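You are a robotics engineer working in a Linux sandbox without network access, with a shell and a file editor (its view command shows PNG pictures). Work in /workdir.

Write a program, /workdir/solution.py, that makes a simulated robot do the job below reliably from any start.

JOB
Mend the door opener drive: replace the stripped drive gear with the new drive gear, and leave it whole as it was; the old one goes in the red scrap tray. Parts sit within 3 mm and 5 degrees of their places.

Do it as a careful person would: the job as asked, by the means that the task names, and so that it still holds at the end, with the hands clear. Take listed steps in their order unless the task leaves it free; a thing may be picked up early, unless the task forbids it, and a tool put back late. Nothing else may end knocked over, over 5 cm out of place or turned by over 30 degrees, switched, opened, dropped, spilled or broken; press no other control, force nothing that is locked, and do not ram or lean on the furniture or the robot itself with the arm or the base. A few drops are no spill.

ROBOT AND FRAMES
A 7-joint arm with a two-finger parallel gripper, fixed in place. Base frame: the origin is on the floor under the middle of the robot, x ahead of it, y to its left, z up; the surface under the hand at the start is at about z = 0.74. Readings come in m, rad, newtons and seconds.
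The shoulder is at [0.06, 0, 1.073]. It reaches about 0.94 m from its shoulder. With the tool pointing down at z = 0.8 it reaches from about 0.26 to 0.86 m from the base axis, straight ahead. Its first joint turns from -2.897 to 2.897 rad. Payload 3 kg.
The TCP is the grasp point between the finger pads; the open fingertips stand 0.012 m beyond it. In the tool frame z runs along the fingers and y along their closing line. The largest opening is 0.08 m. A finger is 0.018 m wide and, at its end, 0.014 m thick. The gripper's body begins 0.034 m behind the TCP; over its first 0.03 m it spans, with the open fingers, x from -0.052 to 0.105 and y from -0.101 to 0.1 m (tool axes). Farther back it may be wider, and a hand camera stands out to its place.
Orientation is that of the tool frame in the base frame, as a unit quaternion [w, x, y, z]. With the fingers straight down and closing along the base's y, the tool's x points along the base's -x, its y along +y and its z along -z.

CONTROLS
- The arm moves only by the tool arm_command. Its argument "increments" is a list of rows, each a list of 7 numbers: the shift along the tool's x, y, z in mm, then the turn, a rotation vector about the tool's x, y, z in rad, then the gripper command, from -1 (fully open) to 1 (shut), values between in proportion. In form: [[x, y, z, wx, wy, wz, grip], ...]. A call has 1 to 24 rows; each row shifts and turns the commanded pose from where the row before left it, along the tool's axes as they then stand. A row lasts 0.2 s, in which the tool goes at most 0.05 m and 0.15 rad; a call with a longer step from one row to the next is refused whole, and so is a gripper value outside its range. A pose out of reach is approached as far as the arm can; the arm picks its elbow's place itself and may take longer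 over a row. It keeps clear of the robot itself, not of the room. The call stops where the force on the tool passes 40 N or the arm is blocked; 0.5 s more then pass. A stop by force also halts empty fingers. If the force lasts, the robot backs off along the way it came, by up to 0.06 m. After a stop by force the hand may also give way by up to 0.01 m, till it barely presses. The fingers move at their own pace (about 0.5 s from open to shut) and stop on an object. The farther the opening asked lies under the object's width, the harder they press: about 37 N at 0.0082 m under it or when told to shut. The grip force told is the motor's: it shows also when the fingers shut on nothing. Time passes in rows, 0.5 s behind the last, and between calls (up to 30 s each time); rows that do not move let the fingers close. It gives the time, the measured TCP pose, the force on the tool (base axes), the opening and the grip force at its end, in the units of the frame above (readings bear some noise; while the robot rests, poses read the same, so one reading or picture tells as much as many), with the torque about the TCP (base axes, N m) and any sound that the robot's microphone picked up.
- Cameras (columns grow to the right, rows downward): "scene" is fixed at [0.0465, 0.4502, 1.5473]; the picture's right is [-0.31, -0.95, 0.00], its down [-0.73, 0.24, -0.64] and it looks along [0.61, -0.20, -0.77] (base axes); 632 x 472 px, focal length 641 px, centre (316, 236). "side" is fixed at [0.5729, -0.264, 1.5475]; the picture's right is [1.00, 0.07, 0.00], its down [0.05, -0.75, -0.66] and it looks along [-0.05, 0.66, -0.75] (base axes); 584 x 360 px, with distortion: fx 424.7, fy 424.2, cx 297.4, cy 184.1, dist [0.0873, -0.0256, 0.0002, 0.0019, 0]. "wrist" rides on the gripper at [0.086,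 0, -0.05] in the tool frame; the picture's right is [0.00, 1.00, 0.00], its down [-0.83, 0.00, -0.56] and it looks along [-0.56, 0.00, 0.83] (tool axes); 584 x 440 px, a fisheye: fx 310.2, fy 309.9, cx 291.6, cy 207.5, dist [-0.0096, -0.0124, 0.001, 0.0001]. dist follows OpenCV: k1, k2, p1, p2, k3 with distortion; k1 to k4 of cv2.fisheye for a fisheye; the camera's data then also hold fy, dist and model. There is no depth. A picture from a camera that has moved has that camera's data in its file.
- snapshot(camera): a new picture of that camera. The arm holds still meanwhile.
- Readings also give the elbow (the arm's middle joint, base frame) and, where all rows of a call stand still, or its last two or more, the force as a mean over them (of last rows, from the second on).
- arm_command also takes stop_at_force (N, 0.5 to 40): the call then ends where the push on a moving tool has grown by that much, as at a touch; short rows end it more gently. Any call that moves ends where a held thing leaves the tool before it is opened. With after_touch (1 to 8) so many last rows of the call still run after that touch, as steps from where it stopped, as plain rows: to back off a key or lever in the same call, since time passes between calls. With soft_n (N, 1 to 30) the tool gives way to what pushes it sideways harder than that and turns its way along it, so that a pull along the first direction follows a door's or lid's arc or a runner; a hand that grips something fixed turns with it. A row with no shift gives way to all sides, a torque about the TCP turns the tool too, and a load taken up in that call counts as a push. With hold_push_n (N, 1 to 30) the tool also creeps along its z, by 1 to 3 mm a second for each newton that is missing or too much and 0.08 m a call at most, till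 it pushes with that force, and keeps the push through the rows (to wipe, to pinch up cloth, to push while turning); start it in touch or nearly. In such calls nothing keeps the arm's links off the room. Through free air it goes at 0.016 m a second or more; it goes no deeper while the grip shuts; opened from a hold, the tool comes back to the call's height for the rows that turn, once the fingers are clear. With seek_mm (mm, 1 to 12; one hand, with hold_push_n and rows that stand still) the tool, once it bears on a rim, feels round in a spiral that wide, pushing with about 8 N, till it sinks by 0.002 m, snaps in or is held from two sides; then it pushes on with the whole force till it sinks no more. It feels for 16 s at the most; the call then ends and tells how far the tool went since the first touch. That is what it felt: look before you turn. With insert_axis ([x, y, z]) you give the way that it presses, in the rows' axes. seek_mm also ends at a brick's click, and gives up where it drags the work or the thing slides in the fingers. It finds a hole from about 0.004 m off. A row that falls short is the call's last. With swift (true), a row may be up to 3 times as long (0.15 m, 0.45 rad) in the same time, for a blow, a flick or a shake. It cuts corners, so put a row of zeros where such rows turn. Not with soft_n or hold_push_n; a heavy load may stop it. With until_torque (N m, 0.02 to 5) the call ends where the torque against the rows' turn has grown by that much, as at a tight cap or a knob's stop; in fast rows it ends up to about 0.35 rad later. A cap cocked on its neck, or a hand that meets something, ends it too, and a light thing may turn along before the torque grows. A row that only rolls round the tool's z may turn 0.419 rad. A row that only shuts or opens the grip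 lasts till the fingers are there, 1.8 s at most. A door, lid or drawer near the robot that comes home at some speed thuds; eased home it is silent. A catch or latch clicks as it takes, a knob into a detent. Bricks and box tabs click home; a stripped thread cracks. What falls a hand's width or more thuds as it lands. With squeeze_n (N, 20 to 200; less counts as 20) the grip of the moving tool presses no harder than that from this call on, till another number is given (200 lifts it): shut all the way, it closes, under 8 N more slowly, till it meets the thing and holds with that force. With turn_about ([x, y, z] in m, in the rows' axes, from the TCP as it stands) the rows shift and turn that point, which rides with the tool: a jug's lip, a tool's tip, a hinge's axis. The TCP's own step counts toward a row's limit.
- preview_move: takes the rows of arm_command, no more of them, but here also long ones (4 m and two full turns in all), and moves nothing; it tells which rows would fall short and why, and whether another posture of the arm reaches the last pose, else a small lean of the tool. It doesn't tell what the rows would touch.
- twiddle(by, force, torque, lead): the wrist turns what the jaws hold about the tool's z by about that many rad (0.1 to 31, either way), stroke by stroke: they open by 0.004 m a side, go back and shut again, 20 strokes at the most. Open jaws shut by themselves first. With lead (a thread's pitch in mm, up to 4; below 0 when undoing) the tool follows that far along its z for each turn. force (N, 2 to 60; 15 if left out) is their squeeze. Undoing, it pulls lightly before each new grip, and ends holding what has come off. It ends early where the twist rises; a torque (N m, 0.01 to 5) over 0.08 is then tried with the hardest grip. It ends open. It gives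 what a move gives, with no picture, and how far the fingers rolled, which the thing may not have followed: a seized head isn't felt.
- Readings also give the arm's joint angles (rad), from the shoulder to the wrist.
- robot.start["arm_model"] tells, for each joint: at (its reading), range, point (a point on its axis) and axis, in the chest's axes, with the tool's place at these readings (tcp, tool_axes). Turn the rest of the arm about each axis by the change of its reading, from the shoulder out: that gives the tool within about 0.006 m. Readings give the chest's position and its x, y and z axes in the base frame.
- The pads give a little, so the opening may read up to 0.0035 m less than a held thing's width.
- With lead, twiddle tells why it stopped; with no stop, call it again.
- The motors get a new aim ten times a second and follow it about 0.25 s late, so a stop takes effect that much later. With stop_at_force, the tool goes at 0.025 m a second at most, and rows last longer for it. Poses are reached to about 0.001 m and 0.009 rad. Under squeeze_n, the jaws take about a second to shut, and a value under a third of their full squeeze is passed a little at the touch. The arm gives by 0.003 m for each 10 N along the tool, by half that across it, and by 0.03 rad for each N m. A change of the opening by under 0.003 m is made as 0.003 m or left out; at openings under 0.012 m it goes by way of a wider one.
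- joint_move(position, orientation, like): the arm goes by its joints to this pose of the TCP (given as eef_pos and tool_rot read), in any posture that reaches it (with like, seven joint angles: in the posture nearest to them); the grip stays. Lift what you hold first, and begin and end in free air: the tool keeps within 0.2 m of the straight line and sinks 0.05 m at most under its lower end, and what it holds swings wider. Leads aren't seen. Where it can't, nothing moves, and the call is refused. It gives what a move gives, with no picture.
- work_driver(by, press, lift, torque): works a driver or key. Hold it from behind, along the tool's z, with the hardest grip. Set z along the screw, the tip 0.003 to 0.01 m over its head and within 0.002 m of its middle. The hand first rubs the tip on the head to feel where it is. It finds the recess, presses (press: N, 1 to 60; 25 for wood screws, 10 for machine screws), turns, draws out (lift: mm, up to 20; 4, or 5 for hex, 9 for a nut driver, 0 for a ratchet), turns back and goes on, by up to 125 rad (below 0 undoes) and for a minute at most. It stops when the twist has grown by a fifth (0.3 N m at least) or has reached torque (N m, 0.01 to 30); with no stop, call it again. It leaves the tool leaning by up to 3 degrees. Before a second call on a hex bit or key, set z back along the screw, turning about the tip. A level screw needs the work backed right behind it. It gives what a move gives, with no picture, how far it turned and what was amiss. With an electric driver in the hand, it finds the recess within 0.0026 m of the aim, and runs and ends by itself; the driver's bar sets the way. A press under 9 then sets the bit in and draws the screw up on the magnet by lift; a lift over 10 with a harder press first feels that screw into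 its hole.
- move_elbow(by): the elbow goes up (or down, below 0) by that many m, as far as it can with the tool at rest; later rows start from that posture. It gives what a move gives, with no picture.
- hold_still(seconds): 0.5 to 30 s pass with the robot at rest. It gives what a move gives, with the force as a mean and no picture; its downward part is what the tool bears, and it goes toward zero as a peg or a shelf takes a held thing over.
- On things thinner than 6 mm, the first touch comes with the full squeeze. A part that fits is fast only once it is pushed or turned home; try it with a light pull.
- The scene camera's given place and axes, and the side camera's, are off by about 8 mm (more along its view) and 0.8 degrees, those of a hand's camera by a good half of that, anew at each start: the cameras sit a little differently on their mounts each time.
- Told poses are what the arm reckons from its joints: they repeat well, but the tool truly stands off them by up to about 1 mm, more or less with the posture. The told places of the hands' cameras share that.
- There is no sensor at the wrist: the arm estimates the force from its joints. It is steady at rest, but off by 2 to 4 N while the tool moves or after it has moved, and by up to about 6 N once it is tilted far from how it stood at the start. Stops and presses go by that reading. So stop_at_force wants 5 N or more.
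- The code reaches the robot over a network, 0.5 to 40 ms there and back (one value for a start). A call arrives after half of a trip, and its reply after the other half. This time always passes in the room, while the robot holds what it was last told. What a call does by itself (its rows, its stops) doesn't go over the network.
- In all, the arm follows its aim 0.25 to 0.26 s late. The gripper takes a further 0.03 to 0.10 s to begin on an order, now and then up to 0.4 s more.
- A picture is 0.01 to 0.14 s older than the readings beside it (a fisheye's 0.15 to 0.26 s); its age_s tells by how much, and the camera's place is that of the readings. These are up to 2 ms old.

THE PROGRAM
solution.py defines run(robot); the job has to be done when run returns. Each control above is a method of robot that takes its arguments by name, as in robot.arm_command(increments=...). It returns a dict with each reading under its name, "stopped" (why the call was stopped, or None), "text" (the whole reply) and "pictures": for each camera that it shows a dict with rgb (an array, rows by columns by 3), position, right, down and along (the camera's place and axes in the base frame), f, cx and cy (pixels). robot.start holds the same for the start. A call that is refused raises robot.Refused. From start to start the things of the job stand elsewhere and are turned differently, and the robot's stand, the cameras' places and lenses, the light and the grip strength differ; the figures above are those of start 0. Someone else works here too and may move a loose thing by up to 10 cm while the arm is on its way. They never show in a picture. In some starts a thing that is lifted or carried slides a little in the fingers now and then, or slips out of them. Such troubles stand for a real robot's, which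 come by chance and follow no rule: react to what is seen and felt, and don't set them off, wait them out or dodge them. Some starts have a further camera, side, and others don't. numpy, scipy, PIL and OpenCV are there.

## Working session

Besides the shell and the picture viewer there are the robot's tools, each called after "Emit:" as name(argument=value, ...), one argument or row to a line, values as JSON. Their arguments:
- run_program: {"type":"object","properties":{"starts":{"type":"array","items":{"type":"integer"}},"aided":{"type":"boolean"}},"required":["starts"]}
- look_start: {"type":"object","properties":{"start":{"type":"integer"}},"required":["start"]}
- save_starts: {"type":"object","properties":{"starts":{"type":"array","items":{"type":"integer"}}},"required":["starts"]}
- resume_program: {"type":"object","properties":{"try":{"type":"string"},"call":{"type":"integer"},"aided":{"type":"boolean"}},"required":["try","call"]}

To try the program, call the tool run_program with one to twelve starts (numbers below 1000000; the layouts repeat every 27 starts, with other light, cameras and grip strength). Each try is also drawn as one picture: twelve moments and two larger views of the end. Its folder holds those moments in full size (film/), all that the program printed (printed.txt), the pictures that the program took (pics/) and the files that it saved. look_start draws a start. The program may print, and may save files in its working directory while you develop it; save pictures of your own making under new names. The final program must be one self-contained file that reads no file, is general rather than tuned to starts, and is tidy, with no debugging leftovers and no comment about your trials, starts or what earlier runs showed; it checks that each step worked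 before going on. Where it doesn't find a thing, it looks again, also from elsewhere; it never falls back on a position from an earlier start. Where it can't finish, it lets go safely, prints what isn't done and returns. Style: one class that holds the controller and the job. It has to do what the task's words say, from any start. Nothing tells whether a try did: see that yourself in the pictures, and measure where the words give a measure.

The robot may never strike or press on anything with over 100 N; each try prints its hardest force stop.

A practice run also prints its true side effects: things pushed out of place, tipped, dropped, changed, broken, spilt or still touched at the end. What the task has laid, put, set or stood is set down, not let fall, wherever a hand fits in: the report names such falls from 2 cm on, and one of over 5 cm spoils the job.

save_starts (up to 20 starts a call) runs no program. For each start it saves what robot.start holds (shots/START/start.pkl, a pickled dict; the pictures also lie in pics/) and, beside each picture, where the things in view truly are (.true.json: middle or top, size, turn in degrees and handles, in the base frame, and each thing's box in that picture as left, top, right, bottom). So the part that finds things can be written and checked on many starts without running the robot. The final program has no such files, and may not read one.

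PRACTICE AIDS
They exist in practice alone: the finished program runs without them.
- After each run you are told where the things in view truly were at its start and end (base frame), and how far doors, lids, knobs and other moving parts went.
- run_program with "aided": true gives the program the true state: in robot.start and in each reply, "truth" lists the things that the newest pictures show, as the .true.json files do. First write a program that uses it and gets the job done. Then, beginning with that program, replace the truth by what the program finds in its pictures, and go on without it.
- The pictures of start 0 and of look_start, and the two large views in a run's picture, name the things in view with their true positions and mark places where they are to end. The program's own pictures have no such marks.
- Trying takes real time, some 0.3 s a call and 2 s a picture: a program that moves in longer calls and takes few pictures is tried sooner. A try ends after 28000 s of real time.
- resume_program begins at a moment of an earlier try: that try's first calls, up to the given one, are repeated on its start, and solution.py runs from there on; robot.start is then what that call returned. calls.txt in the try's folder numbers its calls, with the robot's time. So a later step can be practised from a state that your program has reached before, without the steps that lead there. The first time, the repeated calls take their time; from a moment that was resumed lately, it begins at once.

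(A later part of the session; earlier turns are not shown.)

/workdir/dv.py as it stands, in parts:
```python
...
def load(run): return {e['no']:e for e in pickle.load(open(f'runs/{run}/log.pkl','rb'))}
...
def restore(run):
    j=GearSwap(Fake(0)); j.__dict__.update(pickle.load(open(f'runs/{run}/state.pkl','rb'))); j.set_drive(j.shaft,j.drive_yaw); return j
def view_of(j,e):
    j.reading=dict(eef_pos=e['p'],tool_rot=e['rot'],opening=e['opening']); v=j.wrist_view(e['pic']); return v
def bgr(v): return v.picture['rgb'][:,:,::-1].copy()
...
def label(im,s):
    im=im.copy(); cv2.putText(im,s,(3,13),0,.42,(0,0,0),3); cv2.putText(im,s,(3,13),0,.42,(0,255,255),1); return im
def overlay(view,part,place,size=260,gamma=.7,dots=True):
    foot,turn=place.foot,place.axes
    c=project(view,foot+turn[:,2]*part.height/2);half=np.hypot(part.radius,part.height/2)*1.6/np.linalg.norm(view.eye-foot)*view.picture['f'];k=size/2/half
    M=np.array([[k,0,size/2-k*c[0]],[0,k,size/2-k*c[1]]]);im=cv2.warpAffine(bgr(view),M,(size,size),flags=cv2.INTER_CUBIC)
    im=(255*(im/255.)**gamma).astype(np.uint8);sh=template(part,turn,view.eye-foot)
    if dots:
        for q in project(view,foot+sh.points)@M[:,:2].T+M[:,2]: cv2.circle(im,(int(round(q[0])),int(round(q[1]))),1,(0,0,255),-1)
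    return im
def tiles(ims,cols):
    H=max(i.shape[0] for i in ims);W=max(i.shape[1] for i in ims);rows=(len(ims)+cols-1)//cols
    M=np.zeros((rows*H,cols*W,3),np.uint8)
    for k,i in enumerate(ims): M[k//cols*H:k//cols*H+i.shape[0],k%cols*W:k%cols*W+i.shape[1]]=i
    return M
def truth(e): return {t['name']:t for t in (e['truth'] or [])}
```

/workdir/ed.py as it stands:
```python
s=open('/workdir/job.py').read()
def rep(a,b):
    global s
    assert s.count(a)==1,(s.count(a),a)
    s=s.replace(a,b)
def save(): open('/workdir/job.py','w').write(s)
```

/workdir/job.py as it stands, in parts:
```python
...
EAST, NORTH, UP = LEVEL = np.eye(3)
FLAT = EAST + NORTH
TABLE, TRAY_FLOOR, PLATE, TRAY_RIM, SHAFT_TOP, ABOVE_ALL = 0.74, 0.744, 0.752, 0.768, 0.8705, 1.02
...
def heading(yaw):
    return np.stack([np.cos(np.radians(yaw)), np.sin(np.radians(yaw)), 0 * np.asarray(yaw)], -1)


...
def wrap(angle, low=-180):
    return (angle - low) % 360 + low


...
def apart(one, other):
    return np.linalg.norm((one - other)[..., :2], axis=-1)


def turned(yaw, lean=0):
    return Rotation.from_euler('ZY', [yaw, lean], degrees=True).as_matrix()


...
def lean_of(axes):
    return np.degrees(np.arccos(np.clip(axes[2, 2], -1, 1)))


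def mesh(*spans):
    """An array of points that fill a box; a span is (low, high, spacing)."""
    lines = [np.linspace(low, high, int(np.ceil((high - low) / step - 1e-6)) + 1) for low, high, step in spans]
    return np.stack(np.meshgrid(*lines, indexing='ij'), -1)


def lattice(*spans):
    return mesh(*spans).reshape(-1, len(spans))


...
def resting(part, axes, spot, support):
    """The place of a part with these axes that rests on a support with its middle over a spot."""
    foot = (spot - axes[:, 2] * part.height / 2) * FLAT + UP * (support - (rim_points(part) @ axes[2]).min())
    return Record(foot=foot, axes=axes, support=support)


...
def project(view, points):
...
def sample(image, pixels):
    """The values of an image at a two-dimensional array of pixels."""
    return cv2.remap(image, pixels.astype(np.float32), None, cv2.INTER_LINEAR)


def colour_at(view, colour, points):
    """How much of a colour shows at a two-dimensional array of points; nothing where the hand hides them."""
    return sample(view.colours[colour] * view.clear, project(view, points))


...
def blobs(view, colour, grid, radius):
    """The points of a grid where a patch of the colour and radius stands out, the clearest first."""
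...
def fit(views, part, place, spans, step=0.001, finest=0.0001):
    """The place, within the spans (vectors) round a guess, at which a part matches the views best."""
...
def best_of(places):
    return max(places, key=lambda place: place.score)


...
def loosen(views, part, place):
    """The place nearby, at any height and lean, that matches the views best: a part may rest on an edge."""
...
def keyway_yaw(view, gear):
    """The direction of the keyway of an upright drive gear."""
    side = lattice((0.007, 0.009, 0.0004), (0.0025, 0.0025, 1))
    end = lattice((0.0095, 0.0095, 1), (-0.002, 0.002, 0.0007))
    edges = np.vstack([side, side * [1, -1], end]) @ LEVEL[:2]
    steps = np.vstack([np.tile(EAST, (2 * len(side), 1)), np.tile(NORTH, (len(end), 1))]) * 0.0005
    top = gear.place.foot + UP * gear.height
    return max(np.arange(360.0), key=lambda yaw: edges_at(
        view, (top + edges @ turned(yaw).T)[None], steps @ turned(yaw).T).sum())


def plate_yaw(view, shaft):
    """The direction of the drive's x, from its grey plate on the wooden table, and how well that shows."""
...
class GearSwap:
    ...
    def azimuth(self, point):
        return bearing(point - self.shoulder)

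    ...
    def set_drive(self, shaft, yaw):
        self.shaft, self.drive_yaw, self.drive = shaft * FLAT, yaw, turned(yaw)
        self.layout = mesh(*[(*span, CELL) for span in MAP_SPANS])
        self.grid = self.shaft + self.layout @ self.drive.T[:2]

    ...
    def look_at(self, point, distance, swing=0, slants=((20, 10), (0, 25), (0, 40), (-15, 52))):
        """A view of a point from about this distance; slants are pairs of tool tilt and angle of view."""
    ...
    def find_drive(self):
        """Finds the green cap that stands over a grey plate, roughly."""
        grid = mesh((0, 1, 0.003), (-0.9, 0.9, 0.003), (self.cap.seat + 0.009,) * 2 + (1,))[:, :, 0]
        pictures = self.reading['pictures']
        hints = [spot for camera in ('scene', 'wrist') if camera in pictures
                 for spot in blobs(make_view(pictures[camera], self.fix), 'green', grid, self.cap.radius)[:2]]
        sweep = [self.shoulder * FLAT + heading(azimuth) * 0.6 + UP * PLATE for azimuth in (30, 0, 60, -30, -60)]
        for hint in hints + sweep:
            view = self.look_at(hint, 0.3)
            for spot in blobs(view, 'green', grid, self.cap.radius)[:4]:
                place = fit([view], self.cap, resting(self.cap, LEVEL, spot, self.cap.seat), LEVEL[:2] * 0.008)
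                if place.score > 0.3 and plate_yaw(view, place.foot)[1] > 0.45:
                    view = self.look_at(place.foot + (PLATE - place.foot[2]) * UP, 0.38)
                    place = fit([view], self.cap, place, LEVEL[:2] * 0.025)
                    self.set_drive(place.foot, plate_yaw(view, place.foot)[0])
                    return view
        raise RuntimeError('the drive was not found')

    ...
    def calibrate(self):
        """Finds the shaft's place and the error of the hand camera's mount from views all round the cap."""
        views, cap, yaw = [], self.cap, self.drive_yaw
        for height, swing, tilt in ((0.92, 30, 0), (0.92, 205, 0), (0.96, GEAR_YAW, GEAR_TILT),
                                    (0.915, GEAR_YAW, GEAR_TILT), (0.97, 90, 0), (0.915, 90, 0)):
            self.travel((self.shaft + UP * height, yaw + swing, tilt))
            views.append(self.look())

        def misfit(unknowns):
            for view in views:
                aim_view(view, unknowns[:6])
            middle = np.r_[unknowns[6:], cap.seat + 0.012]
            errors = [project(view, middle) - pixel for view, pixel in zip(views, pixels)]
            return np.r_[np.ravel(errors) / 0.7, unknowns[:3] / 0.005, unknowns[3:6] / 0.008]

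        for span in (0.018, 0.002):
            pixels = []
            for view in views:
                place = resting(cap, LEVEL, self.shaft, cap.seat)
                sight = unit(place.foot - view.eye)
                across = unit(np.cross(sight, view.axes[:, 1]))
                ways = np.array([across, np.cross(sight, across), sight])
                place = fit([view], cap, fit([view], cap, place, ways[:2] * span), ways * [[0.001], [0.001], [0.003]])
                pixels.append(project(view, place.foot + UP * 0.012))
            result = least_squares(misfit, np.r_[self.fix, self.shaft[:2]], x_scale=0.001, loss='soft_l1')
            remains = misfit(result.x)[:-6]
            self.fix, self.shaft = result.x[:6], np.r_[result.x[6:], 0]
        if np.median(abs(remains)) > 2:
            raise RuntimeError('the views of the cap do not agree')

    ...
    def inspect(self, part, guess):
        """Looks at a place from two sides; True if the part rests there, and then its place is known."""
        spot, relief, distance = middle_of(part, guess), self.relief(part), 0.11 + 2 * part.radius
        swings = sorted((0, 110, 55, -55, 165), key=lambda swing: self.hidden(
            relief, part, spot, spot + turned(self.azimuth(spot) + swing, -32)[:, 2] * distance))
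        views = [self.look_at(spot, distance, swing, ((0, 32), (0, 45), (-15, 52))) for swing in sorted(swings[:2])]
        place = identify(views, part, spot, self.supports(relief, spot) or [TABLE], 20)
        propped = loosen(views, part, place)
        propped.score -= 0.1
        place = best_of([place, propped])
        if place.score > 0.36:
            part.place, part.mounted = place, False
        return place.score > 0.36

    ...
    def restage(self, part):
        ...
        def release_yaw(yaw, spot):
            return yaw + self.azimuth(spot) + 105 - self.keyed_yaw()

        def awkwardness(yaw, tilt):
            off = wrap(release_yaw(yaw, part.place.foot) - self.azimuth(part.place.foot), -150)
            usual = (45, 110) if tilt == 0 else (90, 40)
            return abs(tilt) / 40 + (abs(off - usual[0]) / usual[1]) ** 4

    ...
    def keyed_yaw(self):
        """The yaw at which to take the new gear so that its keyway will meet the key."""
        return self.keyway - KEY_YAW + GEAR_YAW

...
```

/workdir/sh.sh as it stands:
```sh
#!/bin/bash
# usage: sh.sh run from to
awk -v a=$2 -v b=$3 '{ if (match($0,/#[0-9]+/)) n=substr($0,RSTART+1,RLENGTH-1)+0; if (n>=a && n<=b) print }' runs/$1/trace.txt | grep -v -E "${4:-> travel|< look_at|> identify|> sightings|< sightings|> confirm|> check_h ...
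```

```bash
cd /workdir && cat o2.py o12.py && W=200 ./sh.sh 015_start17 0 30 'XXX' | head -90
```

```text
import pickle, json, time
import numpy as np
from job import *
np.set_printoptions(precision=3,suppress=True,linewidth=200)
class Fake:
    class Refused(Exception): pass
    def __init__(s,k): s.start=pickle.load(open(f'shots/{k}/start.pkl','rb'))
for k in range(40):
    r=Fake(k); j=GearSwap(r)
    tr={t['name']:t for c in('scene','wrist') for t in json.load(open(f'shots/{k}/pics/000_{c}.true.json'))['things']}
    grid = mesh((0, 1, 0.003), (-0.9, 0.9, 0.003), (j.cap.seat + 0.009,) * 2 + (1,))[:, :, 0]
    c=np.array(tr['retainer cap']['centre']) if 'retainer cap' in tr else np.zeros(3)
    print(k,c[:2],tr.get('retainer cap',{}).get('yaw'),[(cam,[int(apart(s,c)*1000) for s in blobs(make_view(r.start['pictures'][cam],j.fix),'green',grid,j.cap.radius)[:4]]) for cam in('scene','wrist')])
from dv import *
run=sys.argv[1]; L=load(run); j=restore(run); j.held=None; ims=[]
ns=[n for n in sorted(L) if 'calibrate' not in L[n]['tag']][1:7]
for n in ns:
    v=view_of(j,L[n]); ims.append(label(np.vstack([bgr(v)[:330],gray(v.colours['white']*v.clear)[:290]]),str(n)))
cv2.imwrite('v/a.png',cv2.resize(tiles(ims,3),None,fx=.75,fy=.75,interpolation=cv2.INTER_AREA))
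im=np.dstack([j.table*90,j.free*120,np.clip((j.fixtures-.74)/.28*255,0,255)]).astype(np.uint8)
cv2.imwrite('v/b.png',im.transpose(1,0,2)[::-1].copy())
> survey()
> find_drive()
> look_at([0.6228 0.522  0.87  ], 0.3)
> travel(([0.5929 0.4943 1.0919], 42.85, 0))
#1 t=3 13r  -> [0.5928, 0.4947, 1.0914] F[1.5, -1.0, -0.2] o0.08  
#2 snap
< look_at = view2
fit P([0.615  0.5487 0.861 ] lean 0 brg 0 sup 0.861 sc 0.72)
> plate_yaw(view2, [0.615  0.5487 0.861 ])
< plate_yaw = (333.6, 0.6533)
> look_at([0.615  0.5487 0.752 ], 0.38)
> travel(([0.562  0.4963 1.05  ], 44.67, 0))
#3 t=5 7r  -> [0.5622, 0.4958, 1.0503] F[0.2, -1.0, 0.1] o0.08  
#4 snap
< look_at = view4
fit P([0.6113 0.5466 0.861 ] lean 0 brg 0 sup 0.861 sc 0.63)
> plate_yaw(view4, [0.6113 0.5466 0.861 ])
< plate_yaw = (334.6, 0.6655)
< find_drive = view4
> look_at([0.8918 0.3913 0.74  ], 0.38)
> travel(([0.7486 0.3239 1.05  ], 25.19, 0))
#5 t=9 14r  -> [0.749, 0.3248, 1.0501] F[-0.8, -0.4, -1.5] o0.08  
#6 snap
< look_at = view6
> look_at([0.3412 0.6306 0.74  ], 0.38)
> travel(([0.3403 0.6285 1.0524], 65.96, 20))
#7 t=14 22r  -> [0.3413, 0.6298, 1.0522] F[0.1, -1.4, -1.1] o0.08  
#8 snap
< look_at = view8
> look_at([0.4623 0.8388 0.74  ], 0.38)
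> travel(([0.3938 0.6961 1.05  ], 64.38, 0))
#9 t=16 8r  -> [0.3942, 0.6966, 1.0499] F[0.9, 0.6, -0.1] o0.08  
#10 snap
< look_at = view10
> calibrate()
> travel(([0.6113 0.5466 0.92  ], 364.6, 0))
#11 t=20 15r  -> [0.611, 0.5474, 0.9193] F[-0.6, -0.8, -1.6] o0.08  
#12 snap
> travel(([0.6113 0.5466 0.92  ], 539.6, 0))
#13 t=26 24r  -> [0.6108, 0.5474, 0.9188] F[-0.4, 0.8, -0.4] o0.08  
#14 t=27 6r  -> [0.6114, 0.5476, 0.9202] F[-0.4, 0.7, -0.7] o0.08  
#15 snap
> travel(([0.6113 0.5466 0.96  ], 514.6, 40))
#16 t=30 12r  -> [0.611, 0.5467, 0.9597] F[2.0, 0.2, -2.1] o0.08  
#17 snap
> travel(([0.6113 0.5466 0.915 ], 514.6, 40))
#18 t=32 7r  -> [0.6115, 0.5464, 0.9153] F[0.2, -3.0, -1.6] o0.08  
#19 snap
> travel(([0.6113 0.5466 0.97  ], 424.6, 0))
#20 t=37 21r  -> [0.6112, 0.5466, 0.9701] F[0.4, -0.8, -0.1] o0.08  
#21 snap
> travel(([0.6113 0.5466 0.915 ], 424.6, 0))
#22 t=39 7r  -> [0.6115, 0.5466, 0.915] F[-0.4, -0.2, -0.4] o0.08  
#23 snap
> plate_yaw(view4, [0.625 0.545 0.   ])
< plate_yaw = (325, 0.8418)
> find_tray((view4, view6, view8, view10))
> tray_in(view4, arr)
< tray_in = tray([0.591  0.2119 0.768 ] 108 0.25)
> tray_in(view6, arr)
< tray_in = tray([0.8343 0.4847 0.768 ] 4 0.00)
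> tray_in(view8, arr)
< tray_in = tray([0.5867 0.1979 0.768 ] 116 0.77)
> tray_in(view10, arr)
< tray_in = tray([-0.361   0.5871  0.768 ] 0 0.00)
> find(new drive gear, (view4, view6, view8, view10))
#24 t=42 1r  -> [0.6115, 0.5465, 0.9151] F[-0.3, -0.3, -0.3] o0.0439  
> sightings(view4, new drive gear)
> identify((view4), new drive gear, [0.4244 0.893  0.7565], (0.74), 45)
< identify = P([0.4255 0.889  0.74  ] lean 0 brg 0 sup 0.740 sc 0.28)
> identify((view4), new drive gear, [0.5656 0.7599 0.7565], (0.74), 45)
< identify = P([0.5787 0.7559 0.773 ] lean 180 brg 0 sup 0.740 sc 0.10)
> identify((view4), new drive gear, [0.9391 0.4007 0.7565], (0.74), 45)
< identify = P([0.9145 0.4015 0.7715] lean 90 brg -45 sup 0.740 sc 0.16)
> identify((view4), new drive gear, [1.08   0.2044 0.7565], (0.74), 45)
< identify = P([1.0718 0.2007 0.7735] lean 136 brg 90 sup 0.740 sc 0.25)
> identify((view4), new drive gear, [0.3476 0.5463 0.7565], (0.74), 45)
< identify = P([0.3636 0.5574 0.7715] lean 90 brg -122 sup 0.740 sc 0.32)
< sightings = (P([0.4255 0.889  0.74  ] lean 0 brg 0 sup 0.740 sc 0.28), P([1.0718 0.2007 0.7735] lean 136 brg 90 sup 0.740 sc 0.25), P([0.3636 0.5574 0.7715] lean 90 brg -122 sup 0.740 sc 0.32))
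> sightings(view6, new drive gear)
> identify((view6), new drive gear, [0.9155 0.388  0.7565], (0.74), 45)
< identify = P([0.9    0.3702 0.7735] lean 136 brg 97 sup 0.740 sc 0.12)
> identify((view6), new drive gear, [0.5898 0.6062 0.7565], (0.74), 45)
< identify = P([0.5797 0.5798 0.7735] lean 136 brg 45 sup 0.740 sc 0.14)
> identify((view6), new drive gear, [0.869  0.4889 0.7565], (0.74), 45)
< identify = P([0.8936 0.4623 0.7715] lean 90 brg 142 sup 0.740 sc 0.08)
> identify((view6), new drive gear, [0.754  0.4083 0.7565], (0.74), 45)
< identify = P([0.7424 0.4149 0.7735] lean 136 brg -104 sup 0.740 sc 0.20)
> identify((view6), new drive gear, [0.6424 0.4815 0.7685], (0.752), 45)
< identify = P([0.6534 0.4664 0.7855] lean 136 brg 142 sup 0.752 sc 0.16)
```

```bash
cd /workdir && for r in runs/01[2-5]_*; do echo "$r $(grep -E 'fit P|< plate_yaw' $r/trace.txt | head -6 | sed -E 's/.*sc ([0-9.]+)\)/c\1/; s/.*= \((.*), (.*)\).*/y\1 p\2/' | tr '\n' ' ')"; done; python - <<'E'
import pickle,glob,numpy as np
import job
np.set_printoptions(precision=4,suppress=True,linewidth=200)
for d in sorted(glob.glob('runs/01[2-5]_*')):
    s=pickle.load(open(d+'/state.pkl','rb')); print(d,s['fix'],s['shaft'],round(s['drive_yaw'],1))
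E
```

```text
runs/012_start0 c1.06 y315 p0.8878 c0.97 y315.4 p0.8979 y315.4 p0.9002 c1.03 
runs/013_start1 c0.87 y314.4 p0.8924 c0.84 y314.4 p0.9032 y314.8 p0.9044 c0.98 
runs/013_start18 c1.04 y269.6 p0.9058 c0.92 y269.8 p0.8982 y270 p0.9095 c0.87 
runs/013_start2 c0.99 y315 p0.865 c0.89 y315.2 p0.8885 y315 p0.8923 c0.99 
runs/013_start21 c0.98 y314.8 p0.8989 c0.84 y315 p0.8968 y315 p0.9005 c0.91 
runs/013_start3 c0.80 y315.2 p0.8268 c0.74 y315.6 p0.8038 y315.2 p0.8382 c0.89 
runs/013_start4 c1.04 y314.8 p0.8189 c0.91 y314.8 p0.8149 y314.8 p0.8191 c0.94 
runs/014_start10 c0.97 y315.4 p0.8376 c0.84 y315.4 p0.868 y315.6 p0.8387 c0.93 
runs/014_start5 c0.99 y314.4 p0.8775 c0.91 y314.6 p0.8791 y315 p0.8894 c0.94 
runs/014_start6 c0.90 y314.8 p0.8924 c0.91 y315 p0.8999 y315 p0.8991 c0.99 
runs/014_start7 c1.06 y315 p0.9053 c0.90 y315 p0.9096 y315.2 p0.9088 c0.98 
runs/014_start8 c0.88 y315.4 p0.8199 c0.80 y315.4 p0.8091 y314.8 p0.8098 c0.83 
runs/014_start9 c1.01 y315.2 p0.9096 c0.85 y315.4 p0.9135 y315.2 p0.9119 c0.96 
runs/015_start11 c0.81 y315 p0.807 c0.77 y315.2 p0.8096 y315 p0.8078 c0.84 
runs/015_start12 c0.96 y315.4 p0.8999 c0.89 y315.4 p0.9057 y315 p0.895 c0.95 
runs/015_start13 c0.78 y315.2 p0.8614 c0.94 y315 p0.8724 y315.2 p0.8849 c0.85 
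runs/015_start14 c1.04 y315.4 p0.8706 c0.91 y315.4 p0.8835 y315.6 p0.8919 c0.95 
runs/015_start15 c0.85 y315.4 p0.8814 c0.81 y315.4 p0.8984 y315.2 p0.9027 c0.87 
runs/015_start16 c0.85 y314.8 p0.8787 c0.93 y314.8 p0.8851 y314.6 p0.8899 c0.94 
runs/015_start17 c0.72 y333.6 p0.6533 c0.63 y334.6 p0.6655 y325 p0.8418 
runs/015_start19 c0.73 y315.2 p0.8598 c0.86 y315.2 p0.8791 y315.2 p0.8937 c0.76 
runs/012_start0 [ 0.0003  0.0023 -0.0026  0.0001  0.0044  0.0012] [0.4954 0.3253 0.    ] 315.4
runs/013_start1 [ 0.0016  0.0039 -0.0052 -0.0076  0.005  -0.0039] [0.5306 0.5019 0.    ] 314.8
runs/013_start18 [-0.0002  0.0025 -0.0069 -0.0043  0.0021  0.0008] [ 0.5798 -0.0199  0.    ] 270.0
runs/013_start2 [-0.0006  0.0003 -0.0051  0.006   0.0029  0.0022] [0.4954 0.3961 0.    ] 315.0
runs/013_start21 [-0.0002  0.0053  0.0005 -0.0041  0.0006  0.0009] [0.4599 0.4315 0.    ] 315.0
runs/013_start3 [-0.0023  0.0056 -0.0149  0.0004 -0.004  -0.0002] [0.671  0.4317 0.    ] 315.2
runs/013_start4 [-0.0007  0.0016 -0.004  -0.0052  0.0069  0.001 ] [0.4949 0.4658 0.    ] 314.8
runs/014_start10 [ 0.002  -0.0014  0.0102  0.0043  0.0024 -0.0002] [0.5292 0.4325 0.    ] 315.6
runs/014_start5 [ 0.0017  0.0014 -0.0048 -0.0019  0.0038 -0.0067] [0.4598 0.3605 0.    ] 315.0
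runs/014_start6 [-0.0006  0.0045  0.0003 -0.0018  0.0021 -0.0014] [0.601  0.4311 0.    ] 315.0
runs/014_start7 [ 0.0029  0.0028  0.0021 -0.0001  0.0018 -0.0029] [0.4952 0.4659 0.    ] 315.2
runs/014_start8 [-0.0003  0.0019  0.0031 -0.0017  0.0052  0.007 ] [0.5654 0.3951 0.    ] 314.8
runs/014_start9 [-0.0013  0.0021  0.0008 -0.0036  0.0048  0.0038] [0.4949 0.3252 0.    ] 315.2
runs/015_start11 [ 0.0001  0.0026  0.0058 -0.0053  0.0036  0.0044] [0.5655 0.3956 0.    ] 315.0
runs/015_start12 [ 0.0037  0.0053  0.0022 -0.0027  0.0084  0.006 ] [0.495  0.4662 0.    ] 315.0
runs/015_start13 [-0.0018  0.0056 -0.0113 -0.005  -0.0028 -0.0025] [0.6011 0.4313 0.    ] 315.2
runs/015_start14 [ 0.0047 -0.0015 -0.0033  0.002   0.0016 -0.0012] [0.5658 0.3962 0.    ] 315.6
runs/015_start15 [-0.0005  0.001   0.0034 -0.0064 -0.0018  0.0006] [0.5297 0.5024 0.    ] 315.2
runs/015_start16 [-0.0004 -0.0002 -0.0074 -0.0068  0.0008  0.0013] [0.5661 0.4668 0.    ] 314.6
runs/015_start17 [ 0.0019  0.0187  0.0631  0.1591 -0.0676 -0.0039] [0.625 0.545 0.   ] 325.0
runs/015_start19 [ 0.0041  0.0007 -0.0017 -0.0061  0.0015  0.0005] [0.5655 0.4667 0.    ] 315.2
```

```bash
cd /workdir && cat > o13.py <<'E'
from dv import *
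L=load('015_start17'); j=restore('015_start17'); j.held=None; j.fix=np.zeros(6)
ims=[label(bgr(view_of(j,L[n])),str(n)) for n in (2,4,8,12)]
cv2.imwrite('v/a.png',tiles(ims,2))
print({k:(np.round(t.get('centre',t.get('top')),3)) for k,t in truth(L[2]).items()})
E
python o13.py; python o2.py
```

```text
{'new drive gear': array([0.295, 0.553, 0.756]), 'shaft collar': array([0.46 , 0.431, 0.831]), 'limit gear': array([0.46 , 0.431, 0.849]), 'retainer cap': array([0.46 , 0.431, 0.869]), 'stripped drive gear': array([0.46 , 0.431, 0.806]), 'red scrap tray': array([0.598, 0.199, 0.744]), 'leaflet': array([0.742, 0.528, 0.873])}
0 [0.495 0.325] -45.0 [('scene', [7, 310, 256, 272]), ('wrist', [4, 277, 755, 676])]
1 [0.53  0.502] -45.0 [('scene', [3, 226, 191, 790]), ('wrist', [13, 920, 184, 854])]
2 [0.495 0.396] -45.0 [('scene', [18, 190, 134, 309]), ('wrist', [3, 696, 621, 89])]
3 [0.672 0.431] -45.0 [('scene', [8, 191, 111, 222]), ('wrist', [13, 169, 638, 566])]
4 [0.495 0.467] -45.0 [('scene', [16, 206, 156, 200]), ('wrist', [8, 167, 766, 690])]
5 [0.46  0.361] -45.0 [('scene', [32, 259, 188, 195]), ('wrist', [4, 218, 558, 484])]
6 [0.601 0.431] -45.0 [('scene', [10, 320, 247, 108]), ('wrist', [9, 782, 293, 708])]
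7 [0.495 0.467] -45.0 [('scene', [23, 22, 251, 614]), ('wrist', [6, 206, 913, 836])]
8 [0.566 0.396] -45.0 [('scene', [25, 246, 195, 103]), ('wrist', [6, 231, 594, 609])]
9 [0.495 0.325] -45.0 [('scene', [2, 255, 518, 224]), ('wrist', [4, 865, 795, 158])]
10 [0.53  0.431] -45.0 [('scene', [18, 242, 509, 160]), ('wrist', [10, 876, 242, 121])]
11 [0.566 0.396] -45.0 [('scene', [12, 225, 202, 138]), ('wrist', [6, 211, 564, 497])]
12 [0.495 0.467] -45.0 [('scene', [16, 212, 152, 283]), ('wrist', [10, 557, 192, 486])]
13 [0.601 0.431] -45.0 [('scene', [20, 223, 136, 165]), ('wrist', [17, 205, 671, 602])]
14 [0.566 0.396] -45.0 [('scene', [16, 228, 174, 218]), ('wrist', [12, 860, 793, 173])]
15 [0.53  0.502] -45.0 [('scene', [11, 198, 129, 316]), ('wrist', [13, 796, 168, 519])]
16 [0.566 0.467] -45.0 [('scene', [7, 299, 246, 203]), ('wrist', [580, 9, 523, 215])]
17 [0.46  0.431] -45.0 [('scene', [186, 5, 124, 216]), ('wrist', [4, 185, 578, 517])]
18 [ 0.58 -0.02] -90.0 [('scene', [2, 281, 134, 190]), ('wrist', [7, 273, 239, 78])]
19 [0.566 0.467] -45.0 [('scene', [2, 163, 73, 193]), ('wrist', [6, 19, 637, 579])]
20 [0.566 0.396] -45.0 [('scene', [33, 179, 123, 318]), ('wrist', [2, 203, 510, 442])]
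21 [0.46  0.431] -45.0 [('scene', [6, 258, 196, 317]), ('wrist', [8, 231, 602, 534])]
22 [0.495 0.467] -45.0 [('scene', [14, 219, 166, 300]), ('wrist', [1, 225, 631, 152])]
23 [0.495 0.396] -45.0 [('scene', [15, 311, 251, 325]), ('wrist', [752, 692, 241])]
24 [0.566 0.396] -45.0 [('scene', [12, 226, 150, 200]), ('wrist', [21, 922, 177, 853])]
25 [0.389 0.431] -45.0 [('scene', [20, 258, 196, 111]), ('wrist', [3, 301, 655, 671])]
26 [0.495 0.396] -45.0 [('scene', [21, 206, 163, 370]), ('wrist', [525, 14, 145, 466])]
27 [0.495 0.325] -45.0 [('scene', [7, 289, 232, 253]), ('wrist', [858, 794, 627, 261])]
28 [0.53  0.502] -45.0 [('scene', [6, 211, 292, 152]), ('wrist', [16, 568, 494, 158])]
29 [0.495 0.396] -45.0 [('scene', [220, 26, 154, 235]), ('wrist', [10, 161, 650, 579])]
30 [0.672 0.431] -45.0 [('scene', [18, 162, 94, 181]), ('wrist', [867, 18, 816, 585])]
31 [0.495 0.467] -45.0 [('scene', [17, 184, 117, 194]), ('wrist', [8, 163, 778, 702])]
32 [0.46  0.361] -45.0 [('scene', [5, 202, 113, 184]), ('wrist', [14, 221, 475, 574])]
33 [0.601 0.431] -45.0 [('scene', [2, 304, 235, 109]), ('wrist', [26, 589, 295, 530])]
34 [0.495 0.467] -45.0 [('scene', [23, 237, 178, 270]), ('wrist', [928, 864, 242])]
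35 [0.566 0.396] -45.0 [('scene', [25, 19, 223, 137]), ('wrist', [222, 13, 657, 639])]
36 [0.495 0.325] -45.0 [('scene', [10, 256, 233, 813]), ('wrist', [11, 872, 240, 804])]
37 [0.53  0.431] -45.0 [('scene', [9, 257, 202, 363]), ('wrist', [3, 233, 704, 622])]
38 [0.566 0.396] -45.0 [('scene', [5, 207, 118, 251]), ('wrist', [6, 219, 669, 651])]
39 [0.495 0.467] -45.0 [('scene', [28, 215, 163, 340]), ('wrist', [7, 212, 930, 857])]
```

View /workdir/v/a.png

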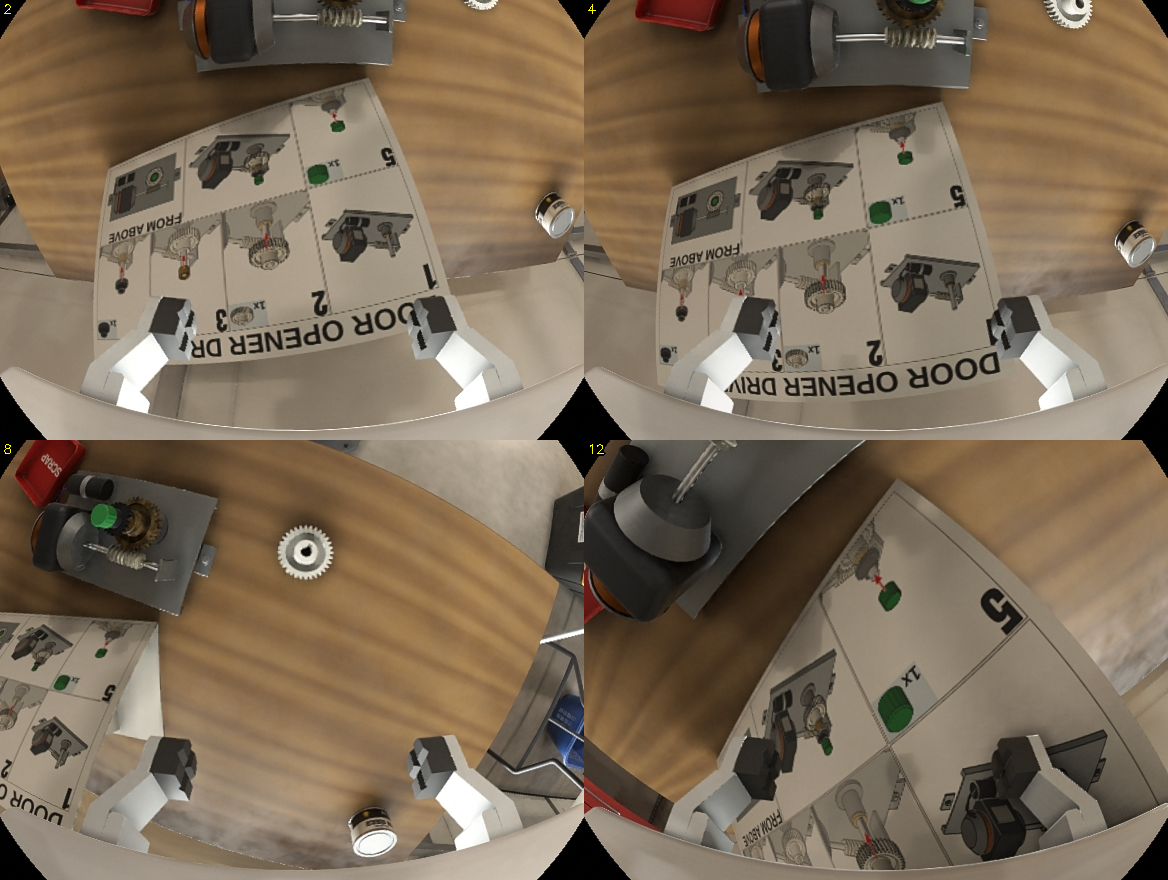

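```bash
cd /workdir && cat > o14.py <<'E'
from dv import *
from multiprocessing import Pool
def one(d):
    run=d[5:]; L=load(run); j=restore(run); j.held=None; j.fix=np.zeros(6); out=[]
    grid = mesh((0, 1, 0.003), (-0.9, 0.9, 0.003), (j.cap.seat + 0.009,) * 2 + (1,))[:, :, 0]
    true=None
    for e in L.values():
        t=truth(e).get('retainer cap')
        if t: true=np.array(t['centre']); break
    for n in sorted(L)[:5]:
        v=view_of(j,L[n])
        for spot in blobs(v,'green',grid,j.cap.radius)[:5]:
            p=fit([v],j.cap,resting(j.cap,LEVEL,spot,j.cap.seat),LEVEL[:2]*.008)
            if p.score<.3: continue
            yaw,ps=plate_yaw(v,p.foot)
            g=fit([v],j.old,resting(j.old,LEVEL,p.foot,j.old.seat),LEVEL[:2]*.004)
            motor=p.foot*FLAT+lattice((.1,.14,.005),(.015,.065,.005),(.835,.835,1))@turned(yaw).T
            ring=p.foot*FLAT+heading(np.arange(0,360,10))*.027+UP*.806
            out.append((apart(p.foot,true)<.03,run,n,p.score,ps,g.score,colour_at(v,'black',motor[None]).mean(),colour_at(v,'brown',ring[None]).mean()))
    return out
if __name__=='__main__':
    R=sum(Pool(4).map(one,sorted(glob.glob('runs/01[2-5]_*'))),[])
    print('cap plate gear motor ring')
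    for ok in (True,False):
        for first in (True,False):
            A=np.array([r[3:] for r in R if r[0]==ok and (r[2]<=5)==first]); print(ok,first,len(A)); print(np.percentile(A,[0,5,50,95,100],axis=0))
E
nproc; time python o14.py
```

```text
2
cap plate gear motor ring
True True 40
[[0.726  0.8036 0.1831 0.309  0.5629]
 [0.7648 0.8091 0.1893 0.3777 0.6118]
 [0.896  0.8826 0.2569 0.6804 0.7478]
 [1.0455 0.9096 0.3683 0.7798 0.9746]
 [1.0633 0.9138 0.3818 0.864  1.    ]]
True False 52
[[0.515  0.1483 0.3256 0.     0.3441]
 [0.6066 0.1595 0.3374 0.1059 0.4123]
 [0.7768 0.7289 0.4072 0.5857 0.7661]
 [0.9483 0.8245 0.4849 0.7801 0.8858]
 [0.9591 0.8411 0.5116 0.8135 0.9668]]
False True 8
[[ 0.3001  0.354  -0.1117  0.      0.    ]
 [ 0.376   0.4026 -0.1107  0.      0.    ]
 [ 0.5727  0.6081 -0.0809  0.0003  0.    ]
 [ 0.6952  0.7391 -0.0544  0.0223  0.0748]
 [ 0.7232  0.7785 -0.0497  0.024   0.114 ]]
False False 26
[[ 0.3094  0.353  -0.1277  0.      0.    ]
 [ 0.3218  0.3697 -0.1249  0.      0.    ]
 [ 0.4159  0.7727 -0.1032  0.      0.    ]
 [ 0.6177  0.9533 -0.0787  0.0239  0.0065]
 [ 0.6562  0.9607 -0.0763  0.0998  0.0089]]
real	0m9.512s
user	0m17.485s
sys	0m1.099s
```

```bash
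cd /workdir && cat > o15.py <<'E'
from dv import *
ims=[]
def teeth(view,foot,n,r,z):
    a=np.arange(0,360,.5); p=foot+heading(a)[None]*np.array(r)[:,None,None]+UP*z
    g=sample(np.log(view.picture['rgb'].mean(2).astype(np.float32)+4),project(view,p)).mean(0)
    w=sample(view.clear,project(view,p)).min(0)
    c=((g-cv2.blur(np.r_[g,g,g][None],(int(720/n),1))[0,720:1440])*w*np.exp(1j*np.radians(a*n))).mean()
    return np.degrees(np.angle(c))/n,abs(c)
for d in sorted(glob.glob('runs/01[2-5]_*')):
    run=d[5:]; L=load(run); j=restore(run); j.held=None
    for n,e in L.items():
        t=truth(e).get('new drive gear')
        if not t or not(e['tag'].endswith('on_shaft') or e['tag'].endswith('mount/look_at')): continue
        c=np.array(t['centre'])
        on=apart(c,j.shaft)<.004
        if on and truth(e).get('shaft collar') and apart(np.array(truth(e)['shaft collar']['centre']),j.shaft)<.02: continue
        if on!=e['tag'].endswith('on_shaft') or (on and abs(c[2]-.8065)>.003): continue
        v=view_of(j,e); g=j.new
        g.place=fit([v],g,resting(g,LEVEL,j.shaft if on else c,.79 if on else TABLE),LEVEL[:2]*.002)
        k=keyway_yaw(v,g); ph,amp=teeth(v,g.place.foot,32,[.029,.030,.031],.016)
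        print(run,n,on,'true',t['yaw'],'key err %.0f'%wrap(k-t['yaw']+90),'phase %.1f amp %.3f'%((ph-t['yaw']+90+5.625)%11.25-5.625,amp))
        if on and len(ims)<8: ims.append(label(overlay(v,g,g.place,330,1,False),f'{run} {k}'))
cv2.imwrite('v/a.png',tiles(ims,4))
E
python o15.py
```

```text
012_start0 91 False true 30.0 key err 92 phase -0.7 amp 0.142
013_start1 86 False true -157.0 key err 90 phase -0.6 amp 0.090
013_start1 102 False true -117.0 key err 91 phase -0.9 amp 0.090
013_start1 113 False true -116.0 key err 89 phase -1.3 amp 0.081
013_start1 130 False true -118.0 key err 90 phase -1.4 amp 0.095
013_start1 163 False true -144.0 key err 89 phase -0.7 amp 0.103
013_start18 88 False true -177.0 key err 90 phase -0.4 amp 0.229
013_start21 101 False true 87.0 key err 89 phase -0.5 amp 0.095
013_start21 117 False true -123.0 key err 92 phase -0.8 amp 0.142
013_start3 88 False true 101.0 key err 89 phase -0.9 amp 0.186
013_start3 102 False true -137.0 key err 89 phase -0.7 amp 0.183
013_start3 137 False true -153.0 key err 89 phase -0.5 amp 0.138
013_start4 86 False true -67.0 key err 90 phase -0.7 amp 0.163
013_start4 103 False true -116.0 key err 90 phase -1.0 amp 0.134
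013_start4 136 False true -143.0 key err 90 phase -0.8 amp 0.136
014_start5 100 False true -146.0 key err 90 phase -0.8 amp 0.164
014_start5 115 True true -136.0 key err 89 phase -0.3 amp 0.084
014_start6 93 False true 115.0 key err 90 phase -0.7 amp 0.186
014_start6 109 False true -170.0 key err 89 phase -0.9 amp 0.175
014_start6 125 True true -135.0 key err 90 phase -0.7 amp 0.090
014_start7 84 False true -67.0 key err 92 phase -0.6 amp 0.147
014_start7 103 True true -135.0 key err 90 phase 0.1 amp 0.092
014_start8 96 False true 107.0 key err 90 phase -1.1 amp 0.210
014_start8 111 False true -114.0 key err 89 phase -0.7 amp 0.201
014_start8 128 True true -135.0 key err 89 phase -1.0 amp 0.105
015_start11 112 False true -19.0 key err 91 phase -0.3 amp 0.157
015_start12 86 False true -105.0 key err 90 phase -0.7 amp 0.107
015_start12 103 True true -136.0 key err 90 phase -0.2 amp 0.093
015_start13 84 False true 2.0 key err 91 phase -0.5 amp 0.129
015_start13 102 True true -135.0 key err 88 phase 0.2 amp 0.054
015_start13 116 False true -121.0 key err 91 phase -0.5 amp 0.128
015_start14 84 False true -154.0 key err 91 phase -0.6 amp 0.232
015_start15 87 False true -29.0 key err 89 phase -0.8 amp 0.170
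015_start16 100 False true -156.0 key err 89 phase -0.7 amp 0.161
015_start19 174 False true -144.0 key err 90 phase -0.7 amp 0.126
015_start19 190 True true -135.0 key err 90 phase -0.7 amp 0.069
```

View /workdir/v/a.png

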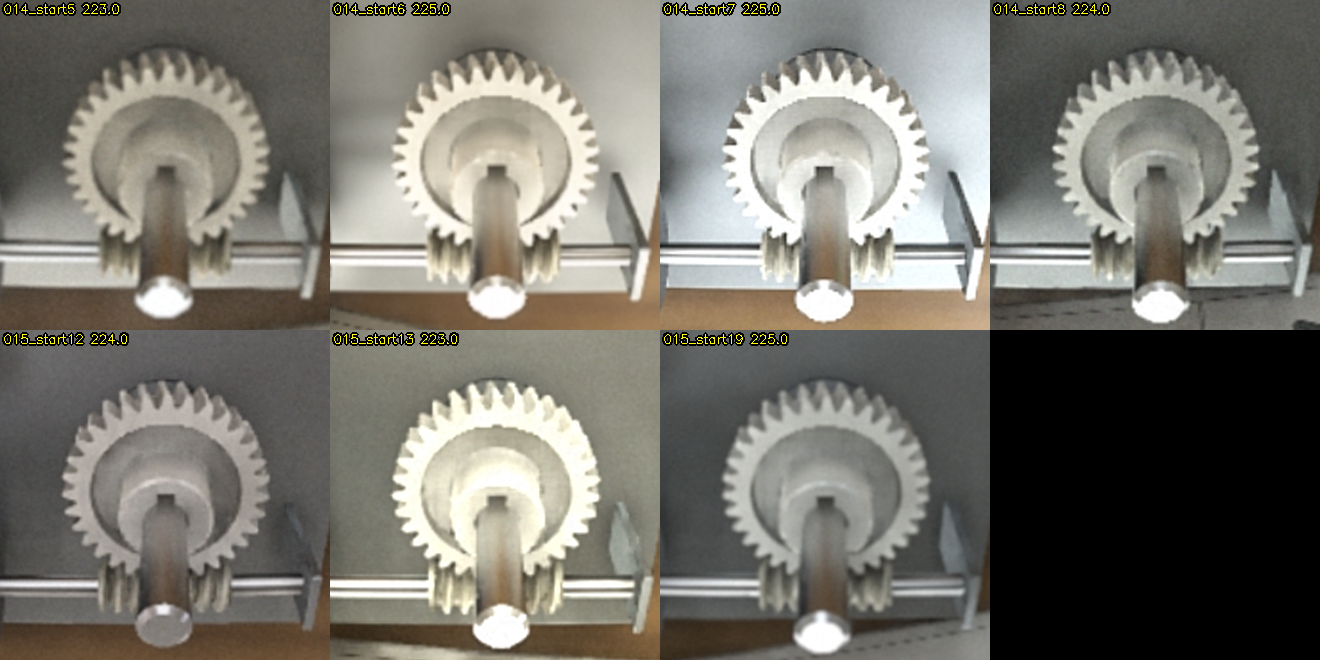

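```bash
cd /workdir && cp job.py job_015.py && cat > e1.py <<'E'
from ed import *
rep('''    top = gear.place.foot + UP * gear.height
''','''    top = fit([view], gear, gear.place, LEVEL[:2] * 0.002).foot + UP * gear.height
''')
rep('''        """Finds the green cap that stands over a grey plate, roughly."""
''','''        """Finds the drive roughly: a green cap over a brown gear over a grey plate, unlike a printed cap."""
        def cap_near(spot, span):
            cap = fit([view], self.cap, resting(self.cap, LEVEL, spot, self.cap.seat), LEVEL[:2] * span)
            gear = fit([view], self.old, resting(self.old, LEVEL, cap.foot, self.old.seat), LEVEL[:2] * 0.004)
            return cap.foot if cap.score > 0.3 and gear.score > 0.06 else None

''')
rep('''            for spot in blobs(view, 'green', grid, self.cap.radius)[:4]:
                place = fit([view], self.cap, resting(self.cap, LEVEL, spot, self.cap.seat), LEVEL[:2] * 0.008)
                if place.score > 0.3 and plate_yaw(view, place.foot)[1] > 0.45:
                    view = self.look_at(place.foot + (PLATE - place.foot[2]) * UP, 0.38)
                    place = fit([view], self.cap, place, LEVEL[:2] * 0.025)
                    self.set_drive(place.foot, plate_yaw(view, place.foot)[0])
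                    return view
''','''            feet = [cap_near(spot, 0.008) for spot in blobs(view, 'green', grid, self.cap.radius)[:6]]
            for foot in (foot for foot in feet if foot is not None):
                view = self.look_at(foot * FLAT + UP * PLATE, 0.38)
                foot = cap_near(foot, 0.025)
                yaw, score = (0, 0) if foot is None else plate_yaw(view, foot)
                if score > 0.5:
                    self.set_drive(foot, yaw)
                    return view
''')
rep('''        if np.median(abs(remains)) > 2:
''','''        if np.median(abs(remains)) > 2 or abs(self.fix).max() > 0.035:
''')
rep('''            off = wrap(release_yaw(yaw, part.place.foot) - self.azimuth(part.place.foot), -150)
''','''            off = wrap(yaw + 105 - self.keyed_yaw(), -150)
''')
rep('''        propped = loosen(views, part, place)
        propped.score -= 0.1
        place = best_of([place, propped])
''','''        propped = loosen(views, part, place)
        if propped.score > place.score + 0.1:
            flat = lean_of(place.axes.T @ propped.axes) < 7 and abs(propped.support - place.support) < 0.003
            place = Record(**{**vars(place), 'score': propped.score}) if flat else propped
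''')
save()
E
python e1.py && cat > solution.py <<'E'
import tracer
def run(robot): tracer.run(robot)
E
cat drops.py; python tr.py '01[345]*' | cut -c1-900
```

```text
from dv import *
import re
def table(pats):
  for pat in pats:
    for run in sorted(glob.glob('runs/'+pat)):
        L=load(run[5:]); T=open(run+'/trace.txt').read().split('\n'); e=L[max(L)]; S,D=e['shaft'],turned(e['yaw']); inj=False
        for i,l in enumerate(T):
            m=re.search(r'#(\d+) t=.*-> \[(.*?)\]',l)
            if m: no,p=int(m.group(1)),np.array(eval(m.group(2))); inj='INJECT' in T[i-1]
            m=re.search(r'PRINT Trying again: the (.*) slipped',l)
            if m:
                seen=[truth(L[n])[m.group(1)] for n in sorted(L) if n>no and m.group(1) in truth(L[n])]
                q=(p-S)@D; r=(np.array(seen[0]['centre'])-S)@D if seen else q*np.nan
                print(f"{run[5:]:12}{no:4} {'inj ' if inj else 'REAL'} {m.group(1)[:8]} at {q[0]:.3f} {q[1]:.3f} {q[2]:.3f} -> {r[0]:.3f} {r[1]:.3f} {r[2]:.3f} tilt {seen[0]['tilt'] if seen else '?'} d {apart(q,r):.3f}")
if __name__=='__main__': table(sys.argv[1:])
013_start1  0.56) 
  mount:new@83 restage [104: new is not where it was.] find insp+@111(0.387 0.805 L0 740 0.46) restage RETAKE 
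  mount:retainer@211 [230: DONE] cpu 18
013_start2  0.71) 
  scrap:stripped@68 [78: old slipped] find insp-x20 [199: Stopped: the old was not found. Not done: sc] cpu 42
013_start3  0.70) 
  mount:new@86 restage RETAKE 
  mount:shaft@152 [154: collar is not where it was.] find insp+@161(0.616 0.311 L0 740 0.99) 
  mount:retainer@192 [213: DONE] cpu 15
013_start4  0.72) 
  set_aside:shaft@54 [61: collar slipped] find insp+@68(0.437 0.595 L0 740 0.95) 
  mount:new@84 restage RETAKE 
  mount:retainer@182 [200: DONE] cpu 14
014_start5  0.69) 
  scrap:stripped@66 DROP [73: old slipped] find insp+@80(0.448 0.122 L0 740 0.58) 
  mount:retainer@144 DROP [154: cap slipped] find insp+@161(0.378 0.531 L0 740 0.78) DROP [171: cap slipped] find insp-@178(0.416 0.440 L0 752 0.32) insp-@184(0.417 0.441 L0 752 0.29) insp-@190(0.419 0.446 L0 740 0.32) insp+@210(0.416 0.441 L0 752 0.37) restage [244: DONE] cpu 22
014_start6  0.70) 
  set_aside:shaft@52 DROP [58: collar slipped] find DROP [68: collar slipped] find insp+@75(0.461 0.594 L0 740 1.04) 
  mount:new@91 restage DROP [100: new slipped] find insp+@107(0.468 0.530 L0 740 0.68) 
  mount:limit@143 [150: limit slipped] find insp+@157(0.553 0.541 L118 740 0.52) stand_up DROP [164: limit slipped] find insp+@171(0.605 0.591 L118 740 0.46) stand_up insp+@189(0.464 0.601 L0 740 0.69) 
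  mount:retainer@206 [231: DONE] cpu 22
014_start7  0.63) 
  mount:retainer@133 [135: cap is not where it was.] find insp+@142(0.400 0.507 L0 740 1.01) [168: DONE] cpu 13
014_start8  0.70) 
  scrap:stripped@69 DROP [79: old slipped] find insp-@86(0.778 0.122 L136 744 0.20) insp+@92(0.785 0.120 L0 744 0.67) 
  mount:new@94 restage 
  mount:limit@142 RETAKE [184: limit slipped] find insp-x20 [302: Stopped: the limit was not found. Not done: fit the lim] cpu 50
014_start9  0.72) 
  set_aside:retainer@29 DROP [36: cap slipped] find [75: arm did not get to where it was sent.] find [116: Stopped: the cap was not found. Not done: take off ] cpu 14
014_start10  0.71) 
  set_aside:retainer@28 DROP [35: cap slipped] find insp+@42(0.480 0.545 L0 740 0.96) 
  set_aside:limit@42 DROP DROP [49: arm did not get to where it was sent.] [50: arm did not get to where it was sent.] [51: arm did not get to where it was sent.] [52: arm did not get to where it was sent.] [53: arm did not get to where it was sent.] [54: arm did not get to where it was sent.] [55: arm did not get to where it was sent.] [56: arm did not get to where it was sent.] [57: arm did not get to where it was sent.] [58: arm did not get to where it was sent.] [59: arm did not get to where it was sent.] [60: arm did not get to where it was sent.] [61: arm did not get to where it was sent.] [62: arm did not get to where it was sent.] [62: Stopped: the limit could not be brought to its place. N] [63: The hand could not be withdrawn: the arm did not get to wher] cpu 12
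015_start11  0.66) 
  set_aside:retainer@28 DROP [34: cap slipped] find DROP [46: cap slipped] find 
  set_aside:shaft@73 DROP [79: collar slipped] find 
  mount:new@110 restage TRACEBACK cpu 14
015_start12  0.73) 
  mount:shaft@103 DROP [113: collar slipped] find 
  mount:retainer@137 DROP [145: cap slipped] find insp+@154(0.474 0.504 L0 752 0.73) restage make_room [154: hand did not fit round the cap.] find insp+@161(0.473 0.504 L0 752 0.69) restage make_room [161: hand did not fit round the cap.] find insp+@168(0.474 0.504 L0 752 0.73) restage make_room [168: hand did not fit round the cap.] find insp+@175(0.474 0.503 L0 752 0.72) restage make_room [175: hand did not fit round the cap.] find insp+@182(0.474 0.504 L0 752 0.73) restage make_room [182: hand did not fit round the cap.] find insp+@189(0.474 0.504 L0 752 0.72) restage make_room [189: hand did not fit round the cap.] find insp+@196(0.474 0.504 L0 752 0.73) restage make_room [196: hand did not fit round the cap.] find insp+@203(0.474 0.504 L0 752 0.70) restage make_room [203: hand did not fit round the cap.] find insp+@210(0.474 0.504 L0 752 0.71) restage make_room [210: hand did not fi
015_start13  0.72) 
  mount:new@82 RETAKE DROP [126: new slipped] find insp-x18 [241: Stopped: the new was not found. Not done: fit the] cpu 67
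015_start14  0.72) 
  set_aside:shaft@52 DROP [59: collar slipped] find insp+@66(0.441 0.534 L0 740 0.98) 
  mount:new@82 DROP [94: new slipped] find insp+@101(0.448 0.412 L180 740 0.42) stand_up insp+@116(0.392 0.599 L90 740 0.51) stand_up DROP [123: new slipped] find insp+@130(0.305 0.621 L136 740 0.49) stand_up LOOSE insp+@145(0.356 0.620 L0 741 0.72) restage TRACEBACK cpu 27
015_start15  0.69) 
  set_aside:shaft@54 DROP 
  mount:new@85 restage TRACEBACK cpu 13
015_start16  0.69) 
  set_aside:limit@42 DROP [51: limit slipped] find 
  mount:new@98 restage TRACEBACK cpu 13
015_start17 find insp-x6 [53: Stopped: the arm was stopped on its way. Not done: take off ] cpu 22
013_start18  0.72) 
  mount:retainer@134 [155: DONE] cpu 11
015_start19  0.69) 
  set_aside:limit@41 DROP [48: limit slipped] find insp+@55(0.483 0.646 L180 740 0.48) stand_up insp+@72(0.394 0.534 L118 740 0.48) stand_up insp+@87(0.389 0.528 L0 740 0.65) 
  scrap:stripped@102 DROP [112: old slipped] find insp+@119(0.623 0.246 L0 740 0.57) [123: old is not where it was.] find insp+@130(0.572 0.292 L0 740 0.55) DROP [142: old slipped] find insp+@149(0.695 0.208 L0 744 0.60) 
  mount:retainer@223 [241: DONE] cpu 36
013_start21  0.61) 
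  scrap:stripped@68 [77: old slipped] find 
  mount:new@98 restage 
  mount:retainer@167 [185: DONE] cpu 13
```

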